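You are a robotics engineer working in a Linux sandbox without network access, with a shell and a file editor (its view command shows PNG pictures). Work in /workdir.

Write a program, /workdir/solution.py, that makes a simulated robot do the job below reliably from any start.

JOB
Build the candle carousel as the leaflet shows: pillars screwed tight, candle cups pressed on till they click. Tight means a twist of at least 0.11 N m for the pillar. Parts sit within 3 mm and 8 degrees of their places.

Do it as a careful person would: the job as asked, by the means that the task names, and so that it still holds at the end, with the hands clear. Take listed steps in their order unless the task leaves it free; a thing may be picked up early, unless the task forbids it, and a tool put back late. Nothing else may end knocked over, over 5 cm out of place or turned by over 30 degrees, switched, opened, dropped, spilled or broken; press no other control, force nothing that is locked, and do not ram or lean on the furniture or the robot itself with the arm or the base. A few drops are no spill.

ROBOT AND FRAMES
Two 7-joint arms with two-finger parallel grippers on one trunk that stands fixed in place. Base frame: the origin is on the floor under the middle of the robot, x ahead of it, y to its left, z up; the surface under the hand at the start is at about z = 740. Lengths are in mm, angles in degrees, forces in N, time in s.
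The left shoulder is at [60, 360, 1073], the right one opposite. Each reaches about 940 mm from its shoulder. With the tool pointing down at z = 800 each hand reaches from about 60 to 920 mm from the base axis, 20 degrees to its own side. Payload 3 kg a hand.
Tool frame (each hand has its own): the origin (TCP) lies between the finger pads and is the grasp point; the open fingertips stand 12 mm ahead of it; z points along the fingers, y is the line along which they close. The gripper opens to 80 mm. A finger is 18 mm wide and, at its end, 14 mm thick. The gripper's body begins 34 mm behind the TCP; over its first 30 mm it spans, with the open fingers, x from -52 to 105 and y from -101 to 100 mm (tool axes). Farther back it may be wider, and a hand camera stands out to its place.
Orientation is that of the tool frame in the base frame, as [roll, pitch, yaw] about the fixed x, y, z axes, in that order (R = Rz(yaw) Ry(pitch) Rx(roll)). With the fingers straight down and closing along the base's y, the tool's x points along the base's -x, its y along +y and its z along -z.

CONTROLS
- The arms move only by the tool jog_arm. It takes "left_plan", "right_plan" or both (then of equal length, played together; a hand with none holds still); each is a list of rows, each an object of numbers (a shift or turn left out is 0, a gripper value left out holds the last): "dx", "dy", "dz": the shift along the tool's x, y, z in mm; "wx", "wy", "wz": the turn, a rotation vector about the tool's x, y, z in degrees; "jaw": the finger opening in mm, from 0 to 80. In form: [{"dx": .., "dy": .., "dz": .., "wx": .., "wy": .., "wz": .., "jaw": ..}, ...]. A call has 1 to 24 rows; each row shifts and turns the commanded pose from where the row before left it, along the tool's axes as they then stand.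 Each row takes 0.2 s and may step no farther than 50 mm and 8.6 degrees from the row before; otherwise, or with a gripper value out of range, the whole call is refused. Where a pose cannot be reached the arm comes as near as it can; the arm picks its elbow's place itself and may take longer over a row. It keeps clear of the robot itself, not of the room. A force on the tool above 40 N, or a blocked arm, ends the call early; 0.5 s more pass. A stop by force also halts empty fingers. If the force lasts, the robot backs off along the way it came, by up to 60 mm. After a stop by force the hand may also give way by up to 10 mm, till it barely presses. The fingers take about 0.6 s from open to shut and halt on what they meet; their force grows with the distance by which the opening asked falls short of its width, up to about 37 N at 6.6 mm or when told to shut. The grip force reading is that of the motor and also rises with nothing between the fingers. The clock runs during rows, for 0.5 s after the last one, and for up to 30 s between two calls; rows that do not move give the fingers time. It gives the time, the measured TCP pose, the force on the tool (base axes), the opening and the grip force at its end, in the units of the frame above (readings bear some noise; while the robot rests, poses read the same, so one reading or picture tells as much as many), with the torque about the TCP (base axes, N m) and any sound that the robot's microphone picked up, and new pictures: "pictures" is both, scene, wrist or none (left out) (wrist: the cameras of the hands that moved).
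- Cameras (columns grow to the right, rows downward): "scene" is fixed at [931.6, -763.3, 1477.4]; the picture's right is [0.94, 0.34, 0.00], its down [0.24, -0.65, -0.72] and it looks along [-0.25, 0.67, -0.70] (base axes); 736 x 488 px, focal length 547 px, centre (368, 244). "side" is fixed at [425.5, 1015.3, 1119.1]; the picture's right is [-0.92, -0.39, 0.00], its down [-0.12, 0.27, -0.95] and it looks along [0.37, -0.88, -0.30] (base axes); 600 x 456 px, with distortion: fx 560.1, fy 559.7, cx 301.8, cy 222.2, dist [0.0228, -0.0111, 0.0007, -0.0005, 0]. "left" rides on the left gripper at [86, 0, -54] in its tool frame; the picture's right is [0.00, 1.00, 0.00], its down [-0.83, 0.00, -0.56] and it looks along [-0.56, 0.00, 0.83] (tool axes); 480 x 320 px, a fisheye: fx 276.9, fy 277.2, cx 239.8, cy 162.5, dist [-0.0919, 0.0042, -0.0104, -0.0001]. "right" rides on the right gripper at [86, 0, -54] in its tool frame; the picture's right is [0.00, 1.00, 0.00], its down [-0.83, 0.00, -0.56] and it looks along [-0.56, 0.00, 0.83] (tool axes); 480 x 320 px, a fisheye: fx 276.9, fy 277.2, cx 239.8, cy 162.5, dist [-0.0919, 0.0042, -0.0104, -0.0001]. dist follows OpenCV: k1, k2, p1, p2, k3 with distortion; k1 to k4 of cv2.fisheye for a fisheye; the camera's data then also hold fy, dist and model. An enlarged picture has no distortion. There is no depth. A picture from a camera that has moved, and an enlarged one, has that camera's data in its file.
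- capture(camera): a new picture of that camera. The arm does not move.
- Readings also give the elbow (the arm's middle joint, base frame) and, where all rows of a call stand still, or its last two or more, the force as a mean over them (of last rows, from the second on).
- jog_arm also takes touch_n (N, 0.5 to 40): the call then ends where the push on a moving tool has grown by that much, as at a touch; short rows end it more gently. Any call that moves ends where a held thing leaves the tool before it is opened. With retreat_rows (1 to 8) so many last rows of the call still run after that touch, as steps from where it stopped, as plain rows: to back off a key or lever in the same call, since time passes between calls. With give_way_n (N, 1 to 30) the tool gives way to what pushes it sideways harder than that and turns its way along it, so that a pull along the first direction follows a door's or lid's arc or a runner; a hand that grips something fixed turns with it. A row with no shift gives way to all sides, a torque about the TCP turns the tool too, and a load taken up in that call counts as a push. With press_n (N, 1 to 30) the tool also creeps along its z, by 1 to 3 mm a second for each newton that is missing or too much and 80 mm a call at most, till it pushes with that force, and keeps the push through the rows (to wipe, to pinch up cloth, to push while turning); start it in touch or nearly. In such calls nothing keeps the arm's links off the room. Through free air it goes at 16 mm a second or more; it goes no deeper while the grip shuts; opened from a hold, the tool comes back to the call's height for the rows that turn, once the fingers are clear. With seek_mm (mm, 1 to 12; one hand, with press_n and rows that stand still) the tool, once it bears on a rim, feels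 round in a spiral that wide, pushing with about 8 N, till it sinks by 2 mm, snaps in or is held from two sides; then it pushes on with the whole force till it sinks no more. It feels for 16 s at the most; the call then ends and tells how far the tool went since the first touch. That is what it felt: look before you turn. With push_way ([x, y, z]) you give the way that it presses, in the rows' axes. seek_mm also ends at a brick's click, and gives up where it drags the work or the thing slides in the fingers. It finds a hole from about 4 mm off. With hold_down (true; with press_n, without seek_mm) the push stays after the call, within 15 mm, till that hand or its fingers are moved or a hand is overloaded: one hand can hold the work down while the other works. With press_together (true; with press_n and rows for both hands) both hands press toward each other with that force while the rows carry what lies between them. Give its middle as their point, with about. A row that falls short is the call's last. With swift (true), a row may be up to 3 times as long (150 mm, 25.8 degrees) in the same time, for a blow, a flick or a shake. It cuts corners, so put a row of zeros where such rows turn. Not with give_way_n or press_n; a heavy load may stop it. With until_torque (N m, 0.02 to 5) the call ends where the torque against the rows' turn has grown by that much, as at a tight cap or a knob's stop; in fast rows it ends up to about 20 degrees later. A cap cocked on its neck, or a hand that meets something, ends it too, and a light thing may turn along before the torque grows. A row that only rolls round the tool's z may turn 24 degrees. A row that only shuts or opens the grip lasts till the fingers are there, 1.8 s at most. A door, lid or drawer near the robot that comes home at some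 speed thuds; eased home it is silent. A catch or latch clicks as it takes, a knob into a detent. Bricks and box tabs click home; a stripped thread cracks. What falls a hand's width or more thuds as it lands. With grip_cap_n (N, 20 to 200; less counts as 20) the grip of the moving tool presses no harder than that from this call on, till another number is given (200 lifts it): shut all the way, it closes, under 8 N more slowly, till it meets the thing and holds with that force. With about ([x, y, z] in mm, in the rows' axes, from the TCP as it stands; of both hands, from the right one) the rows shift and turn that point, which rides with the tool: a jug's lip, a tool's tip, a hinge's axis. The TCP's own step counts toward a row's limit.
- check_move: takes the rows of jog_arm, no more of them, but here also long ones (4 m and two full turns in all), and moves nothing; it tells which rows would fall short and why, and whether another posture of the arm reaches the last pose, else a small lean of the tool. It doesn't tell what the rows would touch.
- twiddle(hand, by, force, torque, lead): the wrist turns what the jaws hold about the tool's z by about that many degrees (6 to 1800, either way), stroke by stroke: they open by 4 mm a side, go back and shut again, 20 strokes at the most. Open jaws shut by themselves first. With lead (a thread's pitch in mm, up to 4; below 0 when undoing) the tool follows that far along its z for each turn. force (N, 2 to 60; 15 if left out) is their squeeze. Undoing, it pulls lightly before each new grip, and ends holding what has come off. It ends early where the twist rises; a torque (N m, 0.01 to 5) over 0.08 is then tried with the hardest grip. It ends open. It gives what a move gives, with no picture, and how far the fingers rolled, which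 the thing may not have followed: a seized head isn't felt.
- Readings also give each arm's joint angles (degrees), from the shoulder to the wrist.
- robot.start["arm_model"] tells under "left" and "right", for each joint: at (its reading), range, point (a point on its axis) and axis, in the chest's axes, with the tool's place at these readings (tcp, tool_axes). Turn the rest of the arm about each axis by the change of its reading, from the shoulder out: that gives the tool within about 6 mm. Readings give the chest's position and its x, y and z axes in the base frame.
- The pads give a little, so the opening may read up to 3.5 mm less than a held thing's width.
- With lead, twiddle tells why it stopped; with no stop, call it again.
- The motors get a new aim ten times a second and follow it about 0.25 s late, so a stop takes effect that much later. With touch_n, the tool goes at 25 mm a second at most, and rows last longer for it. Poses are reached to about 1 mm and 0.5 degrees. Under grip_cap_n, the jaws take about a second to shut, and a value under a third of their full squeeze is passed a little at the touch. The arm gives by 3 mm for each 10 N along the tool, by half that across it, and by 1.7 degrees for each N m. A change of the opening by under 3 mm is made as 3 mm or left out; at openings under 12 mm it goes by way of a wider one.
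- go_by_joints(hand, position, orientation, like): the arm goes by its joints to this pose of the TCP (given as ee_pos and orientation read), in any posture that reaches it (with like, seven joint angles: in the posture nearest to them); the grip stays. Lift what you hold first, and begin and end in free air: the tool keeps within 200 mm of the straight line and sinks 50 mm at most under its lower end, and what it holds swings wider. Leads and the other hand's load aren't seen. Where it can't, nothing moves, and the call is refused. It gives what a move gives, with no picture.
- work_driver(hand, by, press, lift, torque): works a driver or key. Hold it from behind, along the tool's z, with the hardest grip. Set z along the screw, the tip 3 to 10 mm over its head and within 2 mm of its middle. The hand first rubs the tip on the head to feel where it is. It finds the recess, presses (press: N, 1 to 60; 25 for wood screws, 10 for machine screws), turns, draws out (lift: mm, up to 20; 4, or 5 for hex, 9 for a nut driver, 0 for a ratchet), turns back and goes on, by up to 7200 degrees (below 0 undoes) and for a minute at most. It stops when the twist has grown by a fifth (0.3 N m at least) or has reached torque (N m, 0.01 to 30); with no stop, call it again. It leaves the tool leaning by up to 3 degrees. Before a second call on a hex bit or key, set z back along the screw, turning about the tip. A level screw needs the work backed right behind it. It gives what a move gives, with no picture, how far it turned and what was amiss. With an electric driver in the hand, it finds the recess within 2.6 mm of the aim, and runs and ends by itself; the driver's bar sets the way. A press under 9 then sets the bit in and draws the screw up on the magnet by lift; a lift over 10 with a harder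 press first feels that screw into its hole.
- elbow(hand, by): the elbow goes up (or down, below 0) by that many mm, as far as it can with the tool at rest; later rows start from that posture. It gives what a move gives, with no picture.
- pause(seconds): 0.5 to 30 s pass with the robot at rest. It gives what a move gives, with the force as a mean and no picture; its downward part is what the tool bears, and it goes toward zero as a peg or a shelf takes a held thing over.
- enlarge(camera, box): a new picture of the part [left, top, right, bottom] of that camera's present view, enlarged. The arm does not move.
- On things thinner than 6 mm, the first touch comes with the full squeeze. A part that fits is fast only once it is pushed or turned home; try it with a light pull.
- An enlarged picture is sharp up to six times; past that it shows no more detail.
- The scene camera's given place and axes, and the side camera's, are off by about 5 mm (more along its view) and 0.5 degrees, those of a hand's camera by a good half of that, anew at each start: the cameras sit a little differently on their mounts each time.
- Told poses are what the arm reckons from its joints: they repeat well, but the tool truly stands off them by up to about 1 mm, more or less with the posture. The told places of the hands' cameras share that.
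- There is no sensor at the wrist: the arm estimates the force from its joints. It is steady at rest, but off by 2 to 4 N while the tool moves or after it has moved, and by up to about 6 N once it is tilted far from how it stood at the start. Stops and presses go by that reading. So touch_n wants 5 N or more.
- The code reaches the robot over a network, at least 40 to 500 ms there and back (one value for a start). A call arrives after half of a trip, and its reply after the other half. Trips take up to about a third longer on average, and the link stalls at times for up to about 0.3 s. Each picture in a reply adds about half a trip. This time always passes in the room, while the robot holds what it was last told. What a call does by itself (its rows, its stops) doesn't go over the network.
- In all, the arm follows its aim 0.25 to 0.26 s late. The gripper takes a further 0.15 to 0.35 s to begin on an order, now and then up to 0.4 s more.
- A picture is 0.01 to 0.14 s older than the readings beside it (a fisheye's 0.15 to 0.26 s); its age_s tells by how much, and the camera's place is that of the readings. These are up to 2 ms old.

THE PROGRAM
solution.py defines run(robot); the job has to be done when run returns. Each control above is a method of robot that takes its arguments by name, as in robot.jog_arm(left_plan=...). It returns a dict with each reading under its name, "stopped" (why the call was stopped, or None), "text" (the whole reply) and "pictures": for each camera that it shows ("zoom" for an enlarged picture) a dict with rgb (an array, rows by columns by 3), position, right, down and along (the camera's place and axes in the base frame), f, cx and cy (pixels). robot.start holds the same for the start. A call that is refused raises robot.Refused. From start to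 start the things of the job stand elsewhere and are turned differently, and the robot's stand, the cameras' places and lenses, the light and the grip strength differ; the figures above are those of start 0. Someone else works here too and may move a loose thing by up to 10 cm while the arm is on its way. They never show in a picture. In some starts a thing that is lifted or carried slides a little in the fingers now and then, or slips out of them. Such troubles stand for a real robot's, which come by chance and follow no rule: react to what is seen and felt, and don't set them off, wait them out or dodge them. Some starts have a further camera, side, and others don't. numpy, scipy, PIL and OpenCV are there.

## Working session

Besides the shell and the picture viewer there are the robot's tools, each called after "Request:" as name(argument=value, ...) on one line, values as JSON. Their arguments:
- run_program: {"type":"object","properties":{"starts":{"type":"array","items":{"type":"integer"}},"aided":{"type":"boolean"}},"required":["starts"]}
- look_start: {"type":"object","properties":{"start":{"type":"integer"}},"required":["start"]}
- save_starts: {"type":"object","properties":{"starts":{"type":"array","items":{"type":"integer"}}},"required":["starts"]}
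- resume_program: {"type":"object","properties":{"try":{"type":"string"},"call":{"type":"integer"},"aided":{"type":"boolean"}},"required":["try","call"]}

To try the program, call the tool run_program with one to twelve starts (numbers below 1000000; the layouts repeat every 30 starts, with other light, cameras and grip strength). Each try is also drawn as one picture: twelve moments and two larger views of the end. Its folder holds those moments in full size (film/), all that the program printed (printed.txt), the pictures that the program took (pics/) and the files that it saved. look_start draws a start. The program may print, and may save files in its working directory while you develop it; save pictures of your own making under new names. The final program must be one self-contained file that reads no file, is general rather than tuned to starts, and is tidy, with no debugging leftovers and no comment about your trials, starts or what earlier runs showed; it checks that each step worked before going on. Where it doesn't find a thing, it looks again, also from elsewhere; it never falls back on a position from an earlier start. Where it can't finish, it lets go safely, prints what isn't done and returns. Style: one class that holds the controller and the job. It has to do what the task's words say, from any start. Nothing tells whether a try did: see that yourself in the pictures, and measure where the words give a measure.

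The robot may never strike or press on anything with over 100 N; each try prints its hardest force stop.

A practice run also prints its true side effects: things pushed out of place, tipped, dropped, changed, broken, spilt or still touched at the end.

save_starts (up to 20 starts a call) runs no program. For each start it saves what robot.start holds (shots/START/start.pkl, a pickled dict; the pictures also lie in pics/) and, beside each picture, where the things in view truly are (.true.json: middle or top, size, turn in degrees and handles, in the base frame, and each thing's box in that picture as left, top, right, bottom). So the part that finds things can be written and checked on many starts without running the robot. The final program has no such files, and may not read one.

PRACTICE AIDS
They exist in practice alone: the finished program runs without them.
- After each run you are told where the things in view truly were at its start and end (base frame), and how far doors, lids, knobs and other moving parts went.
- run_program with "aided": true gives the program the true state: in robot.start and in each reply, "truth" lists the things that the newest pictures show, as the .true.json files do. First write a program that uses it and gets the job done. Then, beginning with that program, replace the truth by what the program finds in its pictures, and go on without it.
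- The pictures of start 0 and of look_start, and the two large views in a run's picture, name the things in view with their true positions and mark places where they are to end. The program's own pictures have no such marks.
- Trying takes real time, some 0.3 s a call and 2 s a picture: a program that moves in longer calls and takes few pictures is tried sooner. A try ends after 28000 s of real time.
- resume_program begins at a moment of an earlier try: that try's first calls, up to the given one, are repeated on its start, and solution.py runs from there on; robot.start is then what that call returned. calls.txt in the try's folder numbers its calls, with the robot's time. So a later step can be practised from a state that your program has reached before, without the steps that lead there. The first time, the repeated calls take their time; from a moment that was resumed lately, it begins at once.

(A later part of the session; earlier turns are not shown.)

```bash
cd /workdir; sed -n 830,1200p solution.py
```

```text
        seen = self.in_frame(view, pixels)
        seen &= self.in_sight(view, spots.reshape(-1, 3), self.besides(base) + view.screens).reshape(seen.shape)
        return poses[np.argmax((odd - np.median(odd[seen])) * seen @ (1.5, 1.5, 1, 1, 1, 1))]

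    def measure_spin(self, view):
        """Finds how the platter is turned on its pin."""
        platter = self.the('platter')
        support, pose = self.locate(platter, [view], (2, 2, 0, 0, 0, 10))
        self.put_at(platter, platter.pose @ turn(z=heading(pose) - heading(platter.pose)))
        return support

    def seen(self, item, views):
        return self.likeness(item, views, self.besides(item))

    def glance(self, hand):
        """A wide view, in which every part has to stand where it is thought to."""
        view = self.wide_view(hand)
        for item in self.besides(self.held):
            if np.linalg.norm((item.pose - view.camera)[:3, 3]) < 400 and self.seen(item, [view]) < -0.25:
                item.doubtful = True
                raise RuntimeError(f'the {item.kind} is no longer where it was')
        return view

    def survey(self):
        """Looks over the table from four places, and finds whatever is not where it was."""
        views, self.surveys = [], self.surveys + (self.inland is not None)
        for straight_down, hand in product((False, True), sorted(HANDS, key=lambda hand: hand != self.active)):
            self.travel(hand, self.lookout(hand, straight_down))
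            if hand not in self.greens:
                self.calibrate(hand)
            views.append(self.wide_view(hand))
        self.active = None
        self.find_table(views)
        for item in self.parts:
            item.doubtful |= not item.holder and self.seen(item, views) < 0.25
        for item in sorted(self.parts, key=lambda item: item.holder is not None):
            if not item.fast and (item.doubtful or item.holder and self.seen(item, views) < -0.05):
                item.shaken = item.kind in WAISTS and item.pose[2, 3] > 0 and len(self.stack(item)) == 1
                self.find(item, views)
                if item.kind in PERIODS and not item.holder and lean(item.pose) < 45:
                    view = self.close_view('left' if item.pose[1, 3] > 0 else 'right', corners_of(item))
                    self.orient(item, [view], 180 if len(self.stack(item)) == 1 else 18)
            elif not item.holder:
                self.measure(item, views, (5, 5, 0, 0, 0, 4))
            item.doubtful = False
        for item in self.parts:
            if item.shaken and not item.holder:
                self.inspect(item)
            item.shaken = False

    @staticmethod
    def distances(point):
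        """How far each spot of the table's map is from a point."""
        rows, columns = np.indices((EXTENT[1] // 2, EXTENT[0] // 2)) * 2 * CELL
        return np.hypot(CORNER[0] + rows - point[0], CORNER[1] + columns - point[1])

    def find(self, item, views, within=np.inf):
        """Searches the table for a part, within so far of where it was. One that was shaken may have fallen over."""
        stack, before, small = self.stack(item), item.pose, shape(item.kind).radius < 35
        known = self.besides(*stack, *(upper for other in self.parts if other.doubtful for upper in self.stack(other)))
        region = (self.inland > 14) & (self.distances(corners_of(item).mean(0)) < within)
        families = [[turn(z=angle) for angle in TURNS.get(item.kind, range(0, 360, 6) if len(stack) > 1 else (0,))]]
        families += fallen_poses(item.kind) if item.shaken else []
        poses = [self.search(stack, shift(z=self.table) @ family, views, known, region) for family in families]
        options, off = [], 5 if small else 25 if item.kind == 'leaflet' else 7
        for pose in [before, *poses]:
            self.put_at(item, pose)
            faces = small and not item.holder and (item.kind in SAME_AFTER or 45 < lean(pose) < 150)
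            starts = [turn(z=angle) for angle in range(0, 360, 15 if faces else 360)]
            support = self.measure(item, views, (off, off, 0, 0, 0, 8), starts=starts)
            options.append((self.seen(item, views) + support + 0.05 * (pose is before), item.pose, pose is before))
        score, pose, stayed = max(options, key=lambda option: option[0])
        self.put_at(item, before if score <= 0.5 or stayed and item.holder else pose)
        if score <= 0.5:
            item.doubtful = True
            raise RuntimeError(f'the {item.kind} is not to be seen')
        item.holder = item.holder if stayed else None

    def inspect(self, item):
        """Looks at a part from two sides, from near by, to tell how it stands or lies and which way it faces."""
        ways, spot = list(product(HANDS, (60, 110, 170))), shift(*corners_of(item).mean(0)[:2], self.table)
        height = max(125, corners_of(item)[:, 2].max() - self.table + 30)
        tools = np.array([[spot @ polar(back, angle, height) @ pointing(angle, -10) for angle in range(0, 360, 15)]
                          for _, back in ways])
        maps = self.relief(self.parts)
        eases = np.array([self.ease(hand, row, 60, maps) * (1 - back / 400) for (hand, back), row in zip(ways, tools)])
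        both = np.minimum(eases, np.roll(eases, -4, 1)) + 0.01 * eases
        k, first = np.unravel_index(both.argmax(), both.shape)
        hand, wide, close = ways[k][0], [], []
        self.use(hand)
        for turn_of_view in [index % 24 for index in (first, first + 4) if eases[k, index % 24]]:
            self.travel(hand, tools[k, turn_of_view])
            wide.append(self.wide_view(hand))
            self.find(item, wide, 130)
            close.append(self.close_view(hand, corners_of(item)))
        if lean(item.pose) > 45:
            self.measure(item, wide + close, (3, 3, 8, 8, 8, 6))
        elif item.kind in PERIODS and self.orient(item, close) < 0.15:
            item.doubtful = True
            raise RuntimeError(f'the {item.kind} does not look as it should')

    # ------------------------------------------------------------------ choosing

    @staticmethod
    def gape(item, rough=False):
        """How wide the fingers open round a part."""
        return WIDTHS[item.kind] + 9 + 7 * (lean(item.pose) > 45 or rough and item.kind in ('house', 'dog'))

    def eases(self, item, pose, maps, rough=True):
        """For each hand, way to hold the part and like turn of it: how easily it is held at this pose."""
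        tools = pose @ self.grasps(item.kind)
        eases, ways = np.zeros((2, *tools.shape[:2])), len(GRASPS[item.kind])
        eases[:, :ways] = [self.ease(hand, tools[:ways], self.gape(item), maps) for hand in HANDS]
        if rough and item.kind in ROUGH:
            eases[:, ways:] = [self.ease(hand, tools[ways:], self.gape(item, True), maps) for hand in HANDS]
        return eases

    def pair(self, item, take, leave):
        """The best hold that suits both ends: its score, hand and grasp, and the like turn that the part ends with."""
        grasps, ends = self.grasps(item.kind), np.array([take.max(2), leave.max(2)])
        tilts, rough = np.degrees(np.arcsin(grasps[:, 0, 2, 0])), np.arange(len(grasps)) >= len(GRASPS[item.kind])
        shallow = (grasps[:, 0, :2, 3] * grasps[:, 0, :2, 2]).sum(1) < -3
        scores = 10 + np.minimum(ends.min(0), 7) + 0.1 * ends.sum(0) - 0.08 * abs(tilts) - 1.5 * (tilts > 1)
        scores = (scores - 3 * rough - 2 * shallow) * (ends.min(0) > 0)
        hand, way = np.unravel_index(scores.argmax(), scores.shape)
        grasp, other = (grasps[way, end[hand, way].argmax()] for end in (take, leave))
        return SimpleNamespace(score=scores.max(), hand=list(HANDS)[hand], grasp=grasp, rough=rough[way],
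                               turn=other @ np.linalg.inv(grasp))

    def plan(self, item, goal):
        maps = self.relief(self.besides(item))
        return self.pair(item, self.eases(item, item.pose, maps, False), self.eases(item, goal, maps, False))

    def free_spots(self, item, hands, radius, avoid=()):
        """Places on the table, with this radius clear and in reach of these hands: the roomiest near the part first."""
        taken = self.relief(self.besides(item))[0] > self.table + 3
        room = cv2.distanceTransform(np.uint8(~taken), cv2.DIST_L2, 5)[::2, ::2] * CELL
        for pose in (self.the('base').pose, self.site, *avoid):
            room = np.minimum(room, self.distances(pose[:3, 3]) - 165)
        room = np.minimum(room, self.inland + 10) - radius
        stretch = np.max([self.distances((60, 360 * HANDS[hand])) for hand in hands], 0)
        scores = np.minimum(room, 75) - 0.08 * self.distances(item.pose[:3, 3]) - 0.4 * np.maximum(stretch - 650, 0)
        scores[(room < 20) | (stretch > 790)] = -np.inf
        for _ in range(14):
            spot = CORNER + 2 * CELL * np.array(np.unravel_index(scores.argmax(), scores.shape))
            if np.isfinite(scores.max()):
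                yield shift(*spot, self.table)
            scores[self.distances(spot) < 55] = -np.inf

    def roomy_pose(self, item, hand, grasp, attitudes, maps, later=()):
        """Where to leave the part in one of these attitudes, with room for one of the later grasps; or None."""
        for spot in self.free_spots(item, [hand], min(shape(item.kind).radius, 25)):
            poses = np.array([spot @ turn(z=angle) @ resting(item.kind, attitude)
                              for attitude in attitudes for angle in range(0, 360, 15)])
            clear = self.rise(maps[-2:-1], np.array([carry(pose, skin(item.kind)).T for pose in poses]))[0] < 4
            eases = self.ease(hand, poses @ grasp, self.gape(item), maps) * clear
            if len(later):
                eases = np.minimum(eases, self.ease(hand, poses[:, None] @ later, self.gape(item), maps, 4).max(1))
            if eases.any():
                return poses[np.where(eases, eases - 0.3 * np.array([lean(pose) for pose in poses]), -np.inf).argmax()]
        return None

    def set_aside(self, item, goal=None, avoid=()):
        """Puts a part down on a free spot; if a goal is given, so that it can be taken from there to the goal."""
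        maps = self.relief(self.besides(item))
        take = self.eases(item, item.pose, maps)
        leave = take if goal is None else self.eases(item, goal, maps, False)
        if not take.any() or not leave.any():
            return False
        hands = [hand for hand, *ends in zip(HANDS, take, leave) if all(end.any() for end in ends)][-1:] or HANDS
        for spot in self.free_spots(item, hands, np.hypot(*shape(item.kind).corners.T[:2]).max(), avoid):
            options = []
            for angle in range(0, SAME_AFTER.get(item.kind, 15), 30):
                between = self.eases(item, spot @ turn(z=angle), maps)
                first = self.pair(item, take, between)
                second = self.pair(item, between, between if goal is None else leave)
                options.append((first.score * second.score, first, spot @ turn(z=angle) @ first.turn))
            score, first, pose = max(options, key=lambda option: option[0])
            if score > 0:
                self.pick(item, first)
                self.set_down(pose, heading(pose @ first.grasp))
                if item.kind in ('house', 'dog'):
                    self.orient(item, [self.close_view(first.hand, corners_of(item))], 30, 3)
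                return True
        return False

    def make_way(self, item, tools):
        """If the hands get to none of these poses round a part, sets aside a part that blocks the freest of them."""
        def eases(parts):
            maps = self.relief(parts)
            return np.concatenate([self.ease(hand, tools, self.gape(item), maps) for hand in HANDS])

        tools = tools.reshape(-1, 4, 4)
        near = [other for other in self.besides(item)
                if self.is_loose(other) and np.linalg.norm((other.pose - tools[0])[:2, 3]) < 330]
        at_best = eases(self.besides(item, *near))
        if eases(self.besides(item)).any() or not at_best.any():
            return False
        blocks = np.array([eases([other]) == 0 for other in near])
        way = np.argmin(np.where(at_best > 0, blocks.sum(0) - at_best / 20, np.inf))
        tool = tools[way % len(tools)]
        return any(self.set_aside(other, avoid=(tool, tool @ shift(z=-170)))
                   for other, blocking in zip(near, blocks[:, way]) if blocking)

    def is_loose(self, item):
        return item.kind in GRASPS and item not in self.stack(self.the('base'))

    # ------------------------------------------------------------------ fallen parts

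    def crosswise(self, item, station, ways):
        """Tool poses round a lying part, so far along its axis, by (turn from that axis, tilt), that clear it."""
        (x, y, z), floor = carry(item.pose, (0, 0, station)), corners_of(item)[:, 2].min()
        side, tools = np.degrees(np.arctan2(item.pose[1, 2], item.pose[0, 2])), []
        for angle, tilt in ways:
            attitude = pointing(side + angle, tilt)
            lowest = floor + 2 - carry(attitude, shape('finger').corners)[:, 2].min()
            tools.append(shift(x, y, max(z, lowest)) @ attitude)
        body = np.array([carry(tool, np.r_[skin('palm'), skin('wrist')]).T for tool in tools])
        return np.array(tools)[self.rise(self.relief([item], [1.5])[:1], body)[0] < 0]

    def lay_over(self, item, tools, attitudes, maps, later=()):
        """Takes a lying part at one of these tool poses and leaves it in one of these attitudes, if there is a way."""
        grasps = np.linalg.inv(item.pose) @ tools
        eases = np.array([self.ease(hand, tools, self.gape(item), maps) for hand in HANDS])
        askew = abs(grasps[:, 2, 1]) * (item.kind != 'cup')
        scores = np.minimum(eases, 5) - 15 * askew - np.linspace(0, 5, len(tools))
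        for hand, way in sorted(np.argwhere(eases), key=lambda index: -scores[tuple(index)])[:6]:
            plan = SimpleNamespace(hand=list(HANDS)[hand], grasp=grasps[way], rough=False)
            pose = self.roomy_pose(item, plan.hand, plan.grasp, attitudes, maps, later)
            if pose is not None:
                self.pick(item, plan)
                self.set_down(pose, heading(pose @ plan.grasp))
                self.put_at(item, shift(*pose[:2, 3], self.table) if lean(pose) < 45 else pose)
                item.doubtful = True
                return True
        return False

    def stand_up(self, item):
        """Takes a fallen part across its axis and swings it upright; failing that, lays it so that this can be done."""
        gap = corners_of(item)[:, 2].min() - self.table
        self.put_at(item, shift(z=-gap * (gap < 5)) @ item.pose)
        maps, slant, own = self.relief(self.besides(item)), lean(item.pose), np.linalg.inv(item.pose)
        level = turn(z=-np.degrees(np.arctan2(item.pose[1, 2], item.pose[0, 2]))) @ item.pose
        leans = (100, 115) if slant > 150 else (0, 6, 12, 18) if shape(item.kind).radius < 35 else (0,)
        swung = [turn(y=end - slant) @ level for end in leans]
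        raising = self.crosswise(item, WAISTS[item.kind], ((180, 50), (0, -31), (180, 44)))
        raising = raising[[any(self.roomy_pose(item, hand, own @ tool, swung, maps) is not None for hand in HANDS)
                           for tool in raising]]
        angles = range(0, 360, 45) if item.kind == 'cup' else (0, 180, -20, 20, 160, 200)
        shifting = np.concatenate([self.crosswise(item, station, product(angles, (0, -20, 25, 42, 50)))
                                   for station in (shape(item.kind).middle[2], WAISTS[item.kind])])
        if self.lay_over(item, raising, swung, maps) or self.lay_over(item, shifting, [level], maps, own @ raising):
            return
        if not self.make_way(item, shifting):
            raise RuntimeError(f'the fallen {item.kind} cannot be taken up')
        self.stand_up(item)

    # ------------------------------------------------------------------ handling

    def pick(self, item, plan, rise=30):
        hand, self.opened = plan.hand, self.gape(item, plan.rough)
        self.use(hand)
        self.jaws(hand, self.opened)
        self.travel(hand, item.pose @ plan.grasp, 55)
        view, item.doubtful = self.glance(hand), True
        turns = 12 if lean(item.pose) > 45 else 5 * (item.kind in (*SAME_AFTER, 'platter', 'fan'))
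        if self.measure(item, [view], (7, 7, 0, 0, 0, turns)) < 0.12 or self.seen(item, [view]) < 0.1:
            raise RuntimeError(f'the {item.kind} is not where it was')
        tool = item.pose @ plan.grasp
        self.glide(hand, [shift(z=(self.aims[hand] - tool)[2, 3]) @ tool, tool], 8, touch_n=9)
        if not 0.45 * WIDTHS[item.kind] < self.jaws(hand, 0) < self.opened - 3:
            raise RuntimeError(f'the fingers missed the {item.kind}')
        self.held, self.origin, item.holder, item.doubtful = item, (item.pose, item.holder), None, False
        self.grasp = np.linalg.inv(item.pose) @ self.tool(hand)
        if plan.rough and item.kind in ('house', 'dog'):
            self.orient(item, [self.close_view(hand, corners_of(item))], 45, 3)
            self.grasp = np.linalg.inv(item.pose) @ self.tool(hand)
        if rise:
            self.lift(rise)
        self.measure_held(self.held_view(), rise > 0)

    def held_view(self):
        """A view of the held part, and of where it would hang if it had slid."""
        form, pose = shape(self.held.kind), self.held.pose
        if form.radius > 80:
            return self.wide_view(self.active)
        return self.close_view(self.active, np.concatenate([carry(shift(z=z) @ pose, form.corners) for z in (0, -24)]))

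    def measure_held(self, view, slides=True):
        """Finds how the part sits in the fingers, in which it may have slid and swung."""
        item, tool = self.held, self.tool(self.active)
        if self.reading[self.active + '_opening'] < 3:
            raise RuntimeError(f'the {item.kind} has slipped out of the fingers')
        frame = shift(*tool[:3, 3]) @ turn(z=heading(tool))
        form = shape(item.kind)
        turns = 5 if item.kind in ('platter', 'fan') or lean(item.pose) > 45 else 1.5 * (item.kind == 'beam')
        sway = 1.5 * (item.kind in ('candle', 'pillar'))
        support, pose = self.locate(item, [view], (3, 2, 2 if form.radius < 35 else slides, sway, 0, turns), frame)
        if slides and item.kind != 'base':
            self.put_at(item, pose)
            self.measure(item, [view], (7, 1, 5, 0, 12, 0), frame, [shift(z=z) for z in (0, -8, -16, -24)])
            gain = self.measure(item, [view], (2, 1, 2, sway / 2, 4, turns), frame) - support
            change = np.linalg.norm(carry(item.pose, form.corners) - carry(pose, form.corners), axis=1).max()
            if gain > 0.06 and change > 3.5:
                pose = item.pose
        self.put_at(item, pose)
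        self.grasp = np.linalg.inv(pose) @ tool

    def lift(self, height):
        self.glide(self.active, [shift(z=height) @ self.aims[self.active]], 5 + height / 8)

    def touch_down(self, goal):
        """Lowers the held part till it bears, allowing for how far the hand has settled beside its aim."""
        tool = shift(*(self.aims[self.active] - self.tool(self.active))[:2, 3]) @ goal @ self.grasp
        if not self.move(self.active, [shift(z=5) @ tool], 2.5, touch_n=6):
            self.move(self.active, [shift(z=-3) @ tool], 1, touch_n=6)
        if self.reading[self.active + '_opening'] < 3:
            raise RuntimeError(f'the {self.held.kind} has slipped out of the fingers')

    def release(self, holder=None):
        item, hand = self.held, self.active
        self.held, item.holder = None, holder
        self.jaws(hand, self.opened)
        self.lift(45)

    def set_down(self, pose, azimuth):
        """Sets the held part on the table at this pose, turned so that the hand's camera is toward the azimuth."""
        item, hand, spot = self.held, self.active, shift(*carry(pose, shape(self.held.kind).middle))
        pose = spot @ turn(z=azimuth - heading(pose @ self.grasp)) @ np.linalg.inv(spot) @ pose
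        self.travel(hand, pose @ self.grasp, 25)
        self.measure_held(self.held_view())
        self.touch_down(pose)
        self.put_at(item, shift(*(item.pose - pose)[:2, 3]) @ pose)
        self.release()

    def let_go(self):
        """Frees the hand after a mishap. What it still holds is put on a free spot; what it lost has to be found."""
        item, hand = self.held, self.active
        if item:
            item.doubtful = True
            with suppress(RuntimeError):
                self.measure_held(self.held_view())
                attitude = item.pose if lean(item.pose) > 45 else np.eye(4)
                pose = self.roomy_pose(item, hand, self.grasp, [attitude], self.relief(self.besides(item)))
                if pose is not None and item.kind != 'base' and self.origin[1] is not self.the('base'):
                    return self.set_down(pose, heading(pose @ self.grasp))
            if self.held and self.reading[hand + '_opening'] > 3:
                self.move(hand, [shift(z=self.table - item.pose[2, 3] - 5) @ self.aims[hand]], 3, touch_n=6)
            elif self.held:
                self.put_at(item, self.origin[0])
                item.holder = self.origin[1]
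        self.held = None
        if hand:
            self.jaws(hand, self.opened)
            self.move(hand, [shift(z=50) @ self.aims[hand]], 10)

    def slide(self, item, goal, rise):
        """Carries the base, or turns the platter, along a low and straight way."""
        holder, angle, way = item.holder, wrap(heading(goal) - heading(item.pose)), (goal - item.pose)[:3, 3]
        shares = np.linspace(0, 1, 3 + int(abs(angle) / 14))
        path = np.array([shift(*way * share) @ item.pose @ turn(z=angle * share) for share in shares])
        maps = self.relief(self.besides(*self.stack(item)))
        eases = np.min([self.eases(item, pose, maps, False) for pose in path], 0)
        plan = self.pair(item, eases, eases)
        if plan.score <= 0:
            return False
        self.pick(item, plan, 0)
        self.glide(plan.hand, shift(*(item.pose - path[0])[:2, 3], rise) @ path @ self.grasp, 15)
        if rise:
            self.touch_down(goal)
        self.put_at(item, goal)
```

```bash
cd /workdir; sed -n 1200,1550p solution.py
```

```text
        self.put_at(item, goal)
        self.release(holder)
        self.lift(70 if rise else 10)
        view = self.glance(plan.hand)
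        self.measure(self.the('base'), [view], (6, 6, 0, 0, 0, 0))
        if (self.measure_spin(view) if holder else self.orient(item, [view], 180, 2)) < 0.15:
            item.doubtful = True
            raise RuntimeError(f'the {item.kind} is not where it was put')
        return True

    def fetch(self, items, holder, seat):
        """Takes up the handiest of these parts so that it can go to the seat; returns the seat, with its like turn."""
        for _ in range(7):
            goal = holder.pose @ seat
            options = [(self.plan(item, goal), item) for item in items]
            plan, item = max(options, key=lambda option: option[0].score * (1 + option[1].pose[1, 3] / 2000))
            if plan.score > 0:
                self.pick(item, plan)
                return seat @ plan.turn
            grasps = self.grasps(item.kind)
            if not (any(self.set_aside(item, goal) for item in items)
                    or self.make_way(item, goal @ grasps[:len(GRASPS[item.kind])])
                    or any(self.make_way(item, item.pose @ grasps) for item in items)):
                break
        raise RuntimeError(f'no way was found to bring the {items[0].kind} to its place')

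    def sight_seat(self, holder, seat, view):
        """Where a close view shows a stud, a peg or a cup."""
        def near(points):
            return np.linalg.norm(points[:, :2] - seat[:2, 3], axis=1) < 15.5

        return self.locate(holder, [view], (4, 4, 0, 0, 0, 0), holder.pose @ seat, focus=near)[1] @ seat

    def sight_ring(self, goal, view):
        """Measures the held figure's foot and the ring below it in one view; returns where the ring is."""
        item, facing = self.held, shift(z=4) @ turn(z=heading(self.tool(self.active)))
        foot, ring = new_part(item.kind, item.pose), new_part('ring', goal)
        for spread in ((5, 3, 4, 5, 5, 0), (1.5, 1, 1.5, 3, 3, 0)):
            frame = shift(*foot.pose[:3, 3]) @ facing
            self.fit([foot], [view], spread, [], frame, 4000, lambda points: points[:, 2] < 8.5)
        for spread in ((4, 4, 3, 0, 0, 0), (1.5, 1, 1.5, 0, 0, 0)):
            self.fit([ring], [view], spread, [foot], shift(*ring.pose[:3, 3]) @ facing, 3000)
        self.put_at(item, shift(*(foot.pose - item.pose)[:3, 3]) @ item.pose)
        self.grasp, self.bare_tint = np.linalg.inv(item.pose) @ self.tool(self.active), self.foot_tint(view)
        return polar(0.3, heading(facing)) @ ring.pose

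    def foot_tint(self, view):
        """How blue, against red, the view is low on the held figure's foot. The ring is bluer than the foot."""
        front = shift(*self.held.pose[:3, 3]) @ turn(z=heading(self.tool(self.active)))
        points = carry(front, [polar(11, angle, z)[:3, 3] for angle in range(-40, 41, 10) for z in (1.2, 1.8, 2.4)])
        red, _, blue = self.sample(view.rgb, self.project(view, points)[None])[0].T
        return np.median(np.log((blue + 4) / (red + 4)))

    def sight_shaft(self, holder, seat):
        """Measures the held part and the tip of the platter's shaft; returns the seat's pose under that tip."""
        hand, platter = self.active, self.the('platter')
        view = self.wide_view(hand)
        self.measure_held(view)
        self.measure(self.the('base'), [view], (3, 3, 0, 0, 0, 2), focus=lambda points: points[:, 2] > 60)
        view, goal = self.close_view(hand, carry(platter.pose, lathe((20, 120), (20, 175)))), holder.pose @ seat
        _, shaft = self.locate(platter, [view], (1.5, 1.5, 0, 1, 1, 0), platter.pose,
                               focus=lambda points: points[:, 2] > 110)
        return shift(*np.clip((shaft @ shift(z=170) - goal)[:2, 3], -1.3, 1.3)) @ goal

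    def line_up(self, holder, seat):
        """Looks at the seat and at the held part; returns the pose that the part is to be brought to."""
        item, hand, goal = self.held, self.active, holder.pose @ seat
        hover = shift(z=DEPTHS[item.kind] + 22) @ goal @ self.grasp
        if item.kind in ('beam', 'fan'):
            self.glide(hand, [hover @ shift(y=45)], 15, touch_n=9)
            return self.sight_shaft(holder, seat)
        hides_seat = item.kind == 'pillar' or item.kind == 'cup' and hover[2, 0] > 0.1
        self.glide(hand, [polar(-8 * hides_seat, heading(hover)) @ hover], 8, touch_n=9)
        foot = lathe((15, 0), (15, 25))
        view = self.close_view(hand, np.r_[carry(goal, foot), carry(item.pose, foot)])
        self.measure_held(view, False)
        if item.kind in RINGS:
            return self.sight_ring(goal, view)
        return goal if item.kind == 'platter' else self.sight_seat(holder, seat, view)

    def is_seated(self, goal):
        """Whether the held part, which bears on something, has gone home. A cup is pressed till it clicks."""
        item, hand = self.held, self.active
        if (item.pose - goal)[2, 3] > ENTERED[item.kind]:
            return False
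        if item.kind in RINGS:
            return self.foot_tint(self.close_view(hand, carry(goal, lathe((18, -4), (18, 20))))) > self.bare_tint + 0.15
        if item.kind == 'cup':
            for force in (14, 20, 26, 30):
                self.press(hand, force, [{}] * 8)
                if any(sound in self.reading['text'] for sound in ('snap', 'click')):
                    return True
            return False
        return True

    def insert(self, holder, seat):
        """Sets the held part into or onto its seat. Where it bears too high, it is lifted and tried a little aside."""
        item, hand, depth = self.held, self.active, DEPTHS[self.held.kind]
        self.travel(hand, holder.pose @ seat @ self.grasp, depth + 35)
        for x, y in PECKS:
            view = self.glance(hand)
            if self.measure(self.the('base'), [view], (5, 5, 0, 0, 0, 0)) < 0.12:
                raise RuntimeError('the base is not where it was')
            if item.kind in RINGS:
                self.measure_spin(view)
            self.measure_held(self.held_view())
            tools = (holder.pose @ seat @ self.grasp)[None]
            if not self.ease(hand, tools, self.opened - 4, self.relief(self.besides(item)), 0):
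                raise RuntimeError(f'the {item.kind} sits badly in the fingers')
            aside = shift(*carry(turn(z=heading(self.tool(hand))), (x, y, 0)))
            goal = aside @ self.line_up(holder, seat)
            self.glide(hand, [shift(z=depth + 4) @ goal @ self.grasp], 8, touch_n=9)
            if item.kind == 'beam' and not self.move(hand, [shift(z=26) @ goal @ self.grasp], 2.5, touch_n=6):
                goal = aside @ holder.pose @ seat
                self.glide(hand, [shift(z=22) @ goal @ self.grasp])
            if (item.pose - goal)[2, 3] < 30:
                self.touch_down(goal)
                self.press(hand, 6, [{}] * (3 + int((item.pose - goal)[2, 3] / 3)))
                if self.is_seated(goal):
                    return
            self.lift(depth + 22 - (item.pose - goal)[2, 3])
        raise RuntimeError(f'the {item.kind} does not go into its place')

    # ------------------------------------------------------------------ the job

    def in_the_way(self, site):
        """What stands on the base's way to a site, or too near that site."""
        base, found = self.the('base'), []
        line = np.linspace(base.pose[:2, 3], site[:2, 3], 12)
        for item in self.besides(base):
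            points = carry(item.pose, np.concatenate(shape(item.kind).dots)[::5])
            gaps = np.linalg.norm(points[:, None, :2] - line, axis=2)
            wanted = np.interp(points[:, 2] - self.table, (30, 45, 140, 165), (122, 135, 150, 190))
            if gaps[:, 2:].min() < 116 or (gaps[:, -1] < wanted).any():
                found.append(item)
        return found

    def choose_site(self):
        """A place for the base within easy reach of both hands, with its studs in line with the right arm."""
        def trouble(spot):
            weights = [100 if item.holder or item.kind not in GRASPS else 1 + shape(item.kind).radius / 80
                       for item in self.in_the_way(spot)]
            return sum(weights) + np.hypot(spot[0, 3] - 660, (spot[1, 3] + 30) / 2) / 40

        spots = [shift(x, y, self.table) for x in range(648, 700, 12) for y in range(-110, 50, 10)]
        angles = np.array((10, 0, -10, -18))
        sites = np.array([[spot @ turn(z=angle) for angle in angles] for spot in spots])
        fixed = [item for item in self.parts if item.kind in ('leaflet', 'rack', 'candle')]
        at_ring = self.ease('right', sites @ shift(y=-34, z=56) @ pointing(-90, -33), 35, self.relief(fixed))
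        at_stud = self.postures('right', (sites @ shift(70, z=180) @ pointing(0)).reshape(-1, 4, 4))[1]
        troubles = (np.array([[trouble(spot)] for spot in spots]) + 0.5 * np.maximum(7 - at_ring, 0)
                    + np.maximum(10 - at_stud.reshape(at_ring.shape), 0) - angles / 50)
        return sites[np.unravel_index(troubles.argmin(), troubles.shape)]

    def gather(self):
        """Fetches nearer each part that the hands will no longer get to once the pillars and the platter stand."""
        towers = [new_part('pillar', self.site @ turn(z=angle) @ seat) for angle in (-25, 0, 10) for seat in STUDS]
        towers.append(new_part('platter', self.site @ shift(z=24)))
        maps = self.relief(towers + [item for item in self.parts if item.kind in ('leaflet', 'rack')])
        for item in self.parts:
            if self.is_loose(item) and not item.holder and not self.eases(item, item.pose, maps).any():
                for _ in range(4):
                    if self.set_aside(item) or not self.make_way(item, item.pose @ self.grasps(item.kind)):
                        break

    def draw_base_near(self):
        """Clears the site and brings the bare base there."""
        base = self.the('base')
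        for _ in range(3):
            self.put_at(base, base.pose @ turn(z=180 * (abs(wrap(heading(self.site) - heading(base.pose))) > 90)))
            for item in self.in_the_way(self.site):
                if item.kind in GRASPS and not item.holder and not self.set_aside(item):
                    raise RuntimeError(f'the {item.kind} cannot be cleared away')
            off = np.linalg.inv(self.site) @ base.pose
            if abs(heading(off)) < 7 and np.linalg.norm(off[:2, 3]) < 12:
                return
            if not self.slide(base, self.site, 8):
                break
        raise RuntimeError('the base cannot be brought within reach')

    def wind_back(self, collar, angle):
        """Lets go, stands the hand upright and rolls it to so many degrees before the middle of its wrist's range."""
        hand = self.active
        self.jaws(hand, 31)
        self.glide(hand, [collar @ pointing(heading(self.aims[hand]))], 8)
        roll = (self.reading[hand + '_joint angles'][6] + 45) * HANDS[hand] - angle
        self.aims[hand] = self.aims[hand] @ turn(z=roll)
        number = int(abs(roll) / 23.5) + 1
        self.jog(hand, [{'wz': roll / number}] * number)

    def base_swing(self, pillar):
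        """Rises from a pillar and measures by how many degrees the base has swung round it."""
        base, before = self.the('base'), heading(self.the('base').pose)
        self.jaws(self.active, 31)
        self.lift(85)
        view = self.wide_view(self.active)
        self.measure(base, [view], (3, 3, 0, 0, 0, 10), pillar.pose, [turn(z=angle) for angle in range(0, -61, -15)])
        self.measure(base, [view], (2, 2, 0, 0, 0, 3))
        return wrap(before - heading(base.pose))

    def resists(self, pillar, angle):
        """Turns a pillar; returns whether it stopped the fingers with the full twist, or took the base along."""
        hand = self.active
        self.reading.update(self.robot.twiddle(hand=hand, by=angle, force=20, torque=TIGHT, lead=1))
        self.aims[hand] = tool = self.tool(hand)
        if 'twist' in (self.reading['stopped'] or ''):
            return True
        swing = self.base_swing(pillar)
        self.glide(hand, [tool], 10, touch_n=9)
        return swing > 6

    def screw(self, pillar, strokes):
        """Runs a pillar down by long strokes, feels for the thread's end, nips it up and tries the twist."""
        hand, base = self.active, self.the('base')
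        collar = shift(*pillar.pose[:2, 3], base.pose[2, 3] + 143)
        self.wind_back(collar, 120 if strokes else 0)
        for left in reversed(range(strokes)):
            self.jaws(hand, 0)
            if self.jog(hand, [{'wz': 24}] * 10 + [{'dz': 0.6}, {'jaw': 31}] + [{'wz': -24}] * (10 if left else 8)):
                raise RuntimeError('a pillar does not turn')
        self.aims[hand] = self.tool(hand)
        for angle in [130] * (strokes > 0) + [45] * 26:
            if self.resists(pillar, angle):
                self.wind_back(shift(z=-2) @ collar, 0)
                self.jaws(hand, 0)
                self.press(hand, 9, [{}] * 2 + [{'wz': 3}] * 4)
                if self.resists(pillar, 8):
                    break
        else:
            raise RuntimeError('a pillar does not come tight')
        pillar.fast = True
        self.base_swing(pillar)

    def tighten(self, pillar):
        """Comes back to a pillar that stands on its stud but is not yet tight."""
        self.use('right')
        self.jaws('right', 31)
        self.travel('right', shift(*pillar.pose[:2, 3], self.table + 143) @ pointing(-90), 55)
        self.measure(self.the('base'), [self.glance('right')], (5, 5, 0, 0, 0, 5))
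        self.glide('right', [shift(*(pillar.pose - self.aims['right'])[:2, 3]) @ self.aims['right']])
        self.screw(pillar, 0)

    def present_ring(self, item, platter, seat):
        """Turns the platter so that the hand gets to a ring between the pillars."""
        now, options = platter.pose, []
        take = self.eases(item, item.pose, self.relief(self.besides(item)))
        for angle in range(-180, 180, 10):
            self.put_at(platter, now @ turn(z=angle))
            x, y = (np.linalg.inv(self.the('base').pose) @ platter.pose @ seat)[:2, 3]
            if abs(y) > 1.43 * abs(x):
                leave = self.eases(item, platter.pose @ seat, self.relief(self.besides(item)), False)
                handy = leave * (take.any((1, 2), keepdims=True) | ~take.any())
                plans = (self.pair(item, *ends) for ends in ((leave, leave), (handy, handy), (take, leave)))
                options.append((np.dot((1, 0.3, 0.3), [plan.score for plan in plans]), angle))
        self.put_at(platter, now)
        scores, angles = np.array(options).T
        angle = angles[np.argmax(scores + 0.3 * np.minimum(np.roll(scores, 1), np.roll(scores, -1)) + (angles == 0))]
        if angle and not self.slide(platter, now @ turn(z=angle), 0):
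            raise RuntimeError('the platter cannot be turned')

    def square_platter(self):
        """Turns the platter to stand between the pillars as it does in the leaflet."""
        platter = self.the('platter')
        angle = wrap(heading(self.the('base').pose) - heading(platter.pose), 180)
        if abs(angle) > 4:
            self.slide(platter, platter.pose @ turn(z=angle), 0)

    def mount(self, kind, holder, seat):
        """Brings a part of this kind to its seat and fixes it there."""
        items = [item for item in self.parts if item.kind == kind and self.is_loose(item)]
        if kind in ('house', 'dog'):
            self.inspect(items[0])
        if kind in RINGS:
            self.present_ring(items[0], holder, seat)
        if kind == 'beam':
            self.square_platter()
        seat = self.fetch(items, holder, seat)
        item, hand = self.held, self.active
        self.insert(holder, seat)
        if kind == 'pillar':
            self.put_at(holder, shift(*(item.pose - holder.pose @ seat)[:2, 3]) @ holder.pose)
        self.held, item.holder, item.pose, item.fast = None, holder, holder.pose @ seat, kind == 'cup'
        if kind == 'pillar':
            return self.screw(item, 4)
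        self.jaws(hand, self.opened)
        self.lift(50)
        view = self.glance(hand)
        self.measure(self.the('base'), [view], (4, 4, 0, 0, 0, 1))
        if self.seen(item, [view]) < 0.1:
            item.doubtful = True
            raise RuntimeError(f'the {kind} has not stayed in its place')

    def empty_seats(self):
        """The leaflet's steps that are still to do, in its order: a kind of part, its holder and its pose on that."""
        base, platter = self.the('base'), self.the('platter')
        cups = [item for item in self.stack(base) if item.kind == 'cup']
        seats = [*(('pillar', base, seat) for seat in STUDS), ('platter', base, shift(z=24)),
                 *((kind, platter, seat) for kind, seat in RINGS.items()), *(('cup', base, seat) for seat in PEGS),
                 *(('candle', cup, shift(z=12)) for cup in cups),
                 ('beam', base, shift(z=145)), ('fan', platter, shift(z=154))]
        return [(kind, holder, seat) for kind, holder, seat in seats
                if not any(item.kind == kind and item.holder is holder
                           and np.linalg.norm((item.pose - holder.pose @ seat)[:3, 3]) < 20 for item in self.parts)]

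    def slack_pillars(self):
        return [item for item in self.stack(self.the('base')) if item.kind == 'pillar' and not item.fast]

    def work(self):
        """Looks over the table and does what is left. Returns True if that look found nothing left to do."""
        self.survey()
        if self.site is None:
            self.site = self.choose_site()
        for item in self.parts:
            if lean(item.pose) > 45:
                self.stand_up(item)
                return False
        if not self.empty_seats():
            return True
        if len(self.stack(self.the('base'))) == 1:
            self.gather()
            self.draw_base_near()
        for pillar in self.slack_pillars():
            self.tighten(pillar)
        while self.empty_seats():
            self.mount(*self.empty_seats()[0])
        return False

    def run(self):
        """Works on till the carousel is seen to be whole, or till several rounds in a row have got no further."""
        fewest, idle, done = np.inf, 0, False
        while idle < 8 and not done:
            try:
                done = self.work()
            except Exception as mishap:
                print(f'Looking again, because {mishap}.')
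                with suppress(Exception):
                    self.let_go()
            left = len(self.empty_seats())
            fewest, idle = min(fewest, left), idle + 1 if left >= fewest else 0
        for hand in HANDS:
            with suppress(Exception):
                self.park(hand)
        undone = [f'place a {kind}' for kind, _, _ in self.empty_seats()]
        undone += ['tighten a pillar'] * len(self.slack_pillars())
        print('The carousel is built.' if done else f'Not done: {", ".join(undone) or "the last check"}.')


def run(robot):
    Carousel(robot).run()
```

View /workdir/runs/029_start214/film.png

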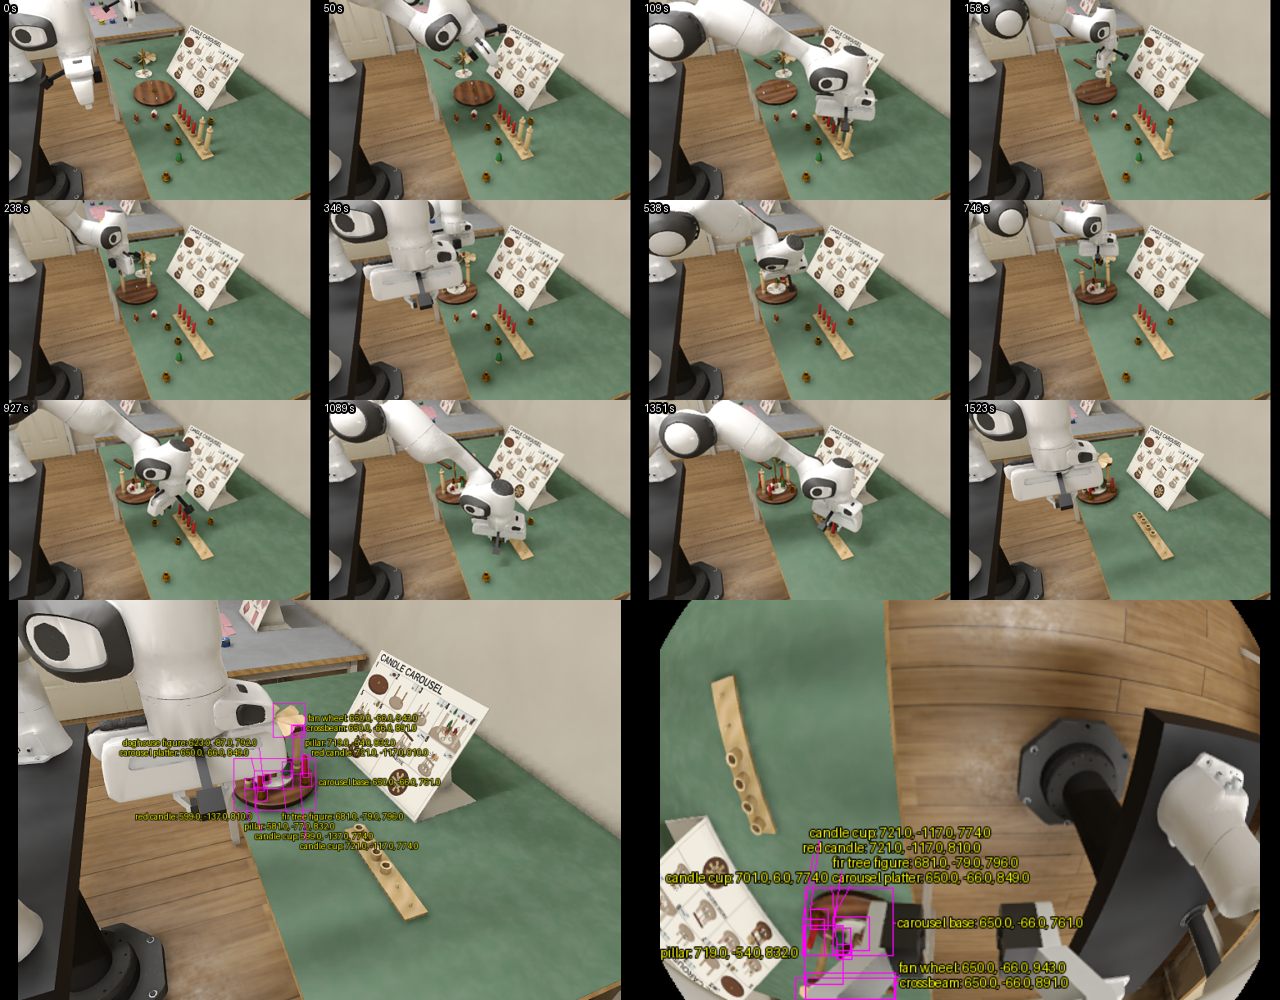

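```bash
cd /workdir; for s in 211 212 213 214 218 219 220 222 223 224 226 227; do echo "== $s"; cat runs/029_start$s/printed.txt | cut -c1-200; tail -1 runs/029_start$s/calls.txt | cut -c1-150; done; cat sm.sh; cat p.sh; cat mk.py; cat final.sh; ls shots | wc -l
```

```text
== 211
The carousel is built.
540 1396.4 s jog_arm
== 212
Looking again, because the house sits badly in the fingers.
Looking again, because the cup is no longer where it was.
The carousel is built.
650 1585.1 s jog_arm
== 213
The carousel is built.
531 1283.8 s jog_arm
== 214
Looking again, because the cup sits badly in the fingers.
Looking again, because the cup sits badly in the fingers.
Looking again, because the cup sits badly in the fingers.
The carousel is built.
656 1523.0 s jog_arm
== 218
The carousel is built.
569 1358.0 s jog_arm
== 219
Looking again, because the right hand was stopped on its way: stopped in row 9 (right hand): the held thing left the tool; the commanded pose is now the measured one.
The carousel is built.
616 1593.6 s jog_arm
== 220
The carousel is built.
537 1191.0 s jog_arm
== 222
The carousel is built.
538 1200.8 s jog_arm
== 223
Looking again, because the platter is no longer where it was.
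The carousel is built.
565 1306.8 s jog_arm
== 224
The carousel is built.
542 1223.6 s jog_arm
== 226
Looking again, because the right hand was stopped on its way: stopped in row 4 (right hand): the held thing left the tool; the commanded pose is now the measured one.
The carousel is built.
575 1320.5 s jog_arm
== 227
The carousel is built.
557 1303.7 s jog_arm
#!/bin/bash
# sm.sh runs... : compact summary
for r in "$@"; do python3 - $r <<'P'
import sys,re
r=sys.argv[1]; out=[]; 
for l in open(f'/workdir/runs/{r}/printed.txt'):
    m=re.search(r'#(\d+) t(\d+) ===== (\w+)',l)
    if m and m[3] not in('mishap',): out.append(' %s@%s'%(m[3][:4],m[1]))
    elif 'PICK' in l: w=l.split(); out.append(' [%s %s%s]'%(w[3][:3],w[4][0],w[10]))
    elif ' touch ' in l and 'off' in l and 'touch_n' not in l: out.append(' t%s'%l.split()[3])
    elif 'tint' in l: out.append('(%s)'%l.split()[-1][1:])
    elif 'twiddle' in l: out.append(' w%s%s'%(re.search(r'rolled: (-?\d+)',l)[1],'!' if 'twist' in l else ''))
    elif 'snap' in l or 'click' in l: out.append('*')
    elif '!!!!!' in l: out.append('\n   !!'+l.strip()[:150]+'\n   ')
    elif 'HELD' in l:
        m=re.search(r'l([\d.]+)\) d \[(.*?)\]',l); d=[float(x) for x in m[2].split()]
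        if abs(d[2])>2.5 or float(m[1])>3 and max(map(abs,d))>2.5: out.append(' SLID(%s l%s dz%.0f)'%(l.split()[0],m[1],d[2]))
    elif l.startswith(('Not done','The carousel')): out.append('\n   '+l.strip())
print(r,''.join(out))
P
done
#!/bin/bash
# p.sh run from_call to_call [grep -v pattern]
awk -v a=$2 -v b=$3 '{ if (match($0,/#[0-9]+/)) n=substr($0,RSTART+1,RLENGTH-1)+0; if (n>=a && n<=b) print }' runs/$1/printed.txt | grep -v '^ *$' | sed -e 's/the force on the tool changed by as much as was.*/TOUCH/; s/ (right hand)//; s/ (left hand)//; s/  */ /g; s/ \[\]$//' | grep -v -e "${4:-zzzz}" | cut -c1-${W:-190}
import sys,glob,pickle,base64,zlib
from types import SimpleNamespace
import numpy as np
# mk.py main.py [try call] 
src=''.join(open(f).read() for f in sorted(glob.glob('/workdir/src/[0-8]_*.py')))+open('/workdir/src/9_dev.py').read()
st,call='',0
if len(sys.argv)>3:
    call=int(sys.argv[3]); L=pickle.load(open(f'/workdir/runs/{sys.argv[2]}/log.pkl','rb'))
    if call in L['states']: st=L['states'][call]
    else:
        d=pickle.loads(zlib.decompress(L['states'][max(k for k in L['states'] if k<call)]))
        e=[e for e in L['log'] if e['views'][-1]['call']==call][-1]; P={p.serial:p for p in d['parts']}; tag=e['views'][-1]
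        for n,k,p,h,f in e["parts"]: P[n].pose=p; P[n].holder=P.get(h); P[n].fast=f
        P[e['item']].pose=e['after']; d['active']=tag['hand']; d['aims'][tag['hand']]=tag['tool']; d['held']=P.get(e['held'])
        if d['held']: d['grasp']=np.linalg.inv(d['held'].pose)@tag['tool']
        st=zlib.compress(pickle.dumps(d))
    st=base64.b64encode(st).decode()
open('/workdir/solution.py','w').write(src+f'STATE,CALL,TAIL={st!r},{call},2500\n'+open(sys.argv[1]).read())
#!/bin/bash
cd /workdir; { cat src/[0-4]_*.py | sed -e :a -e '/^\n*$/{$d;N;ba' -e '}'; printf '\n\ndef run(robot):\n    Carousel(robot).run()\n'; } > solution.py
python3 -c "import solution"; wc -l solution.py; awk 'length>120{print FNR": "$0}' solution.py; tail -8 solution.py
30
```

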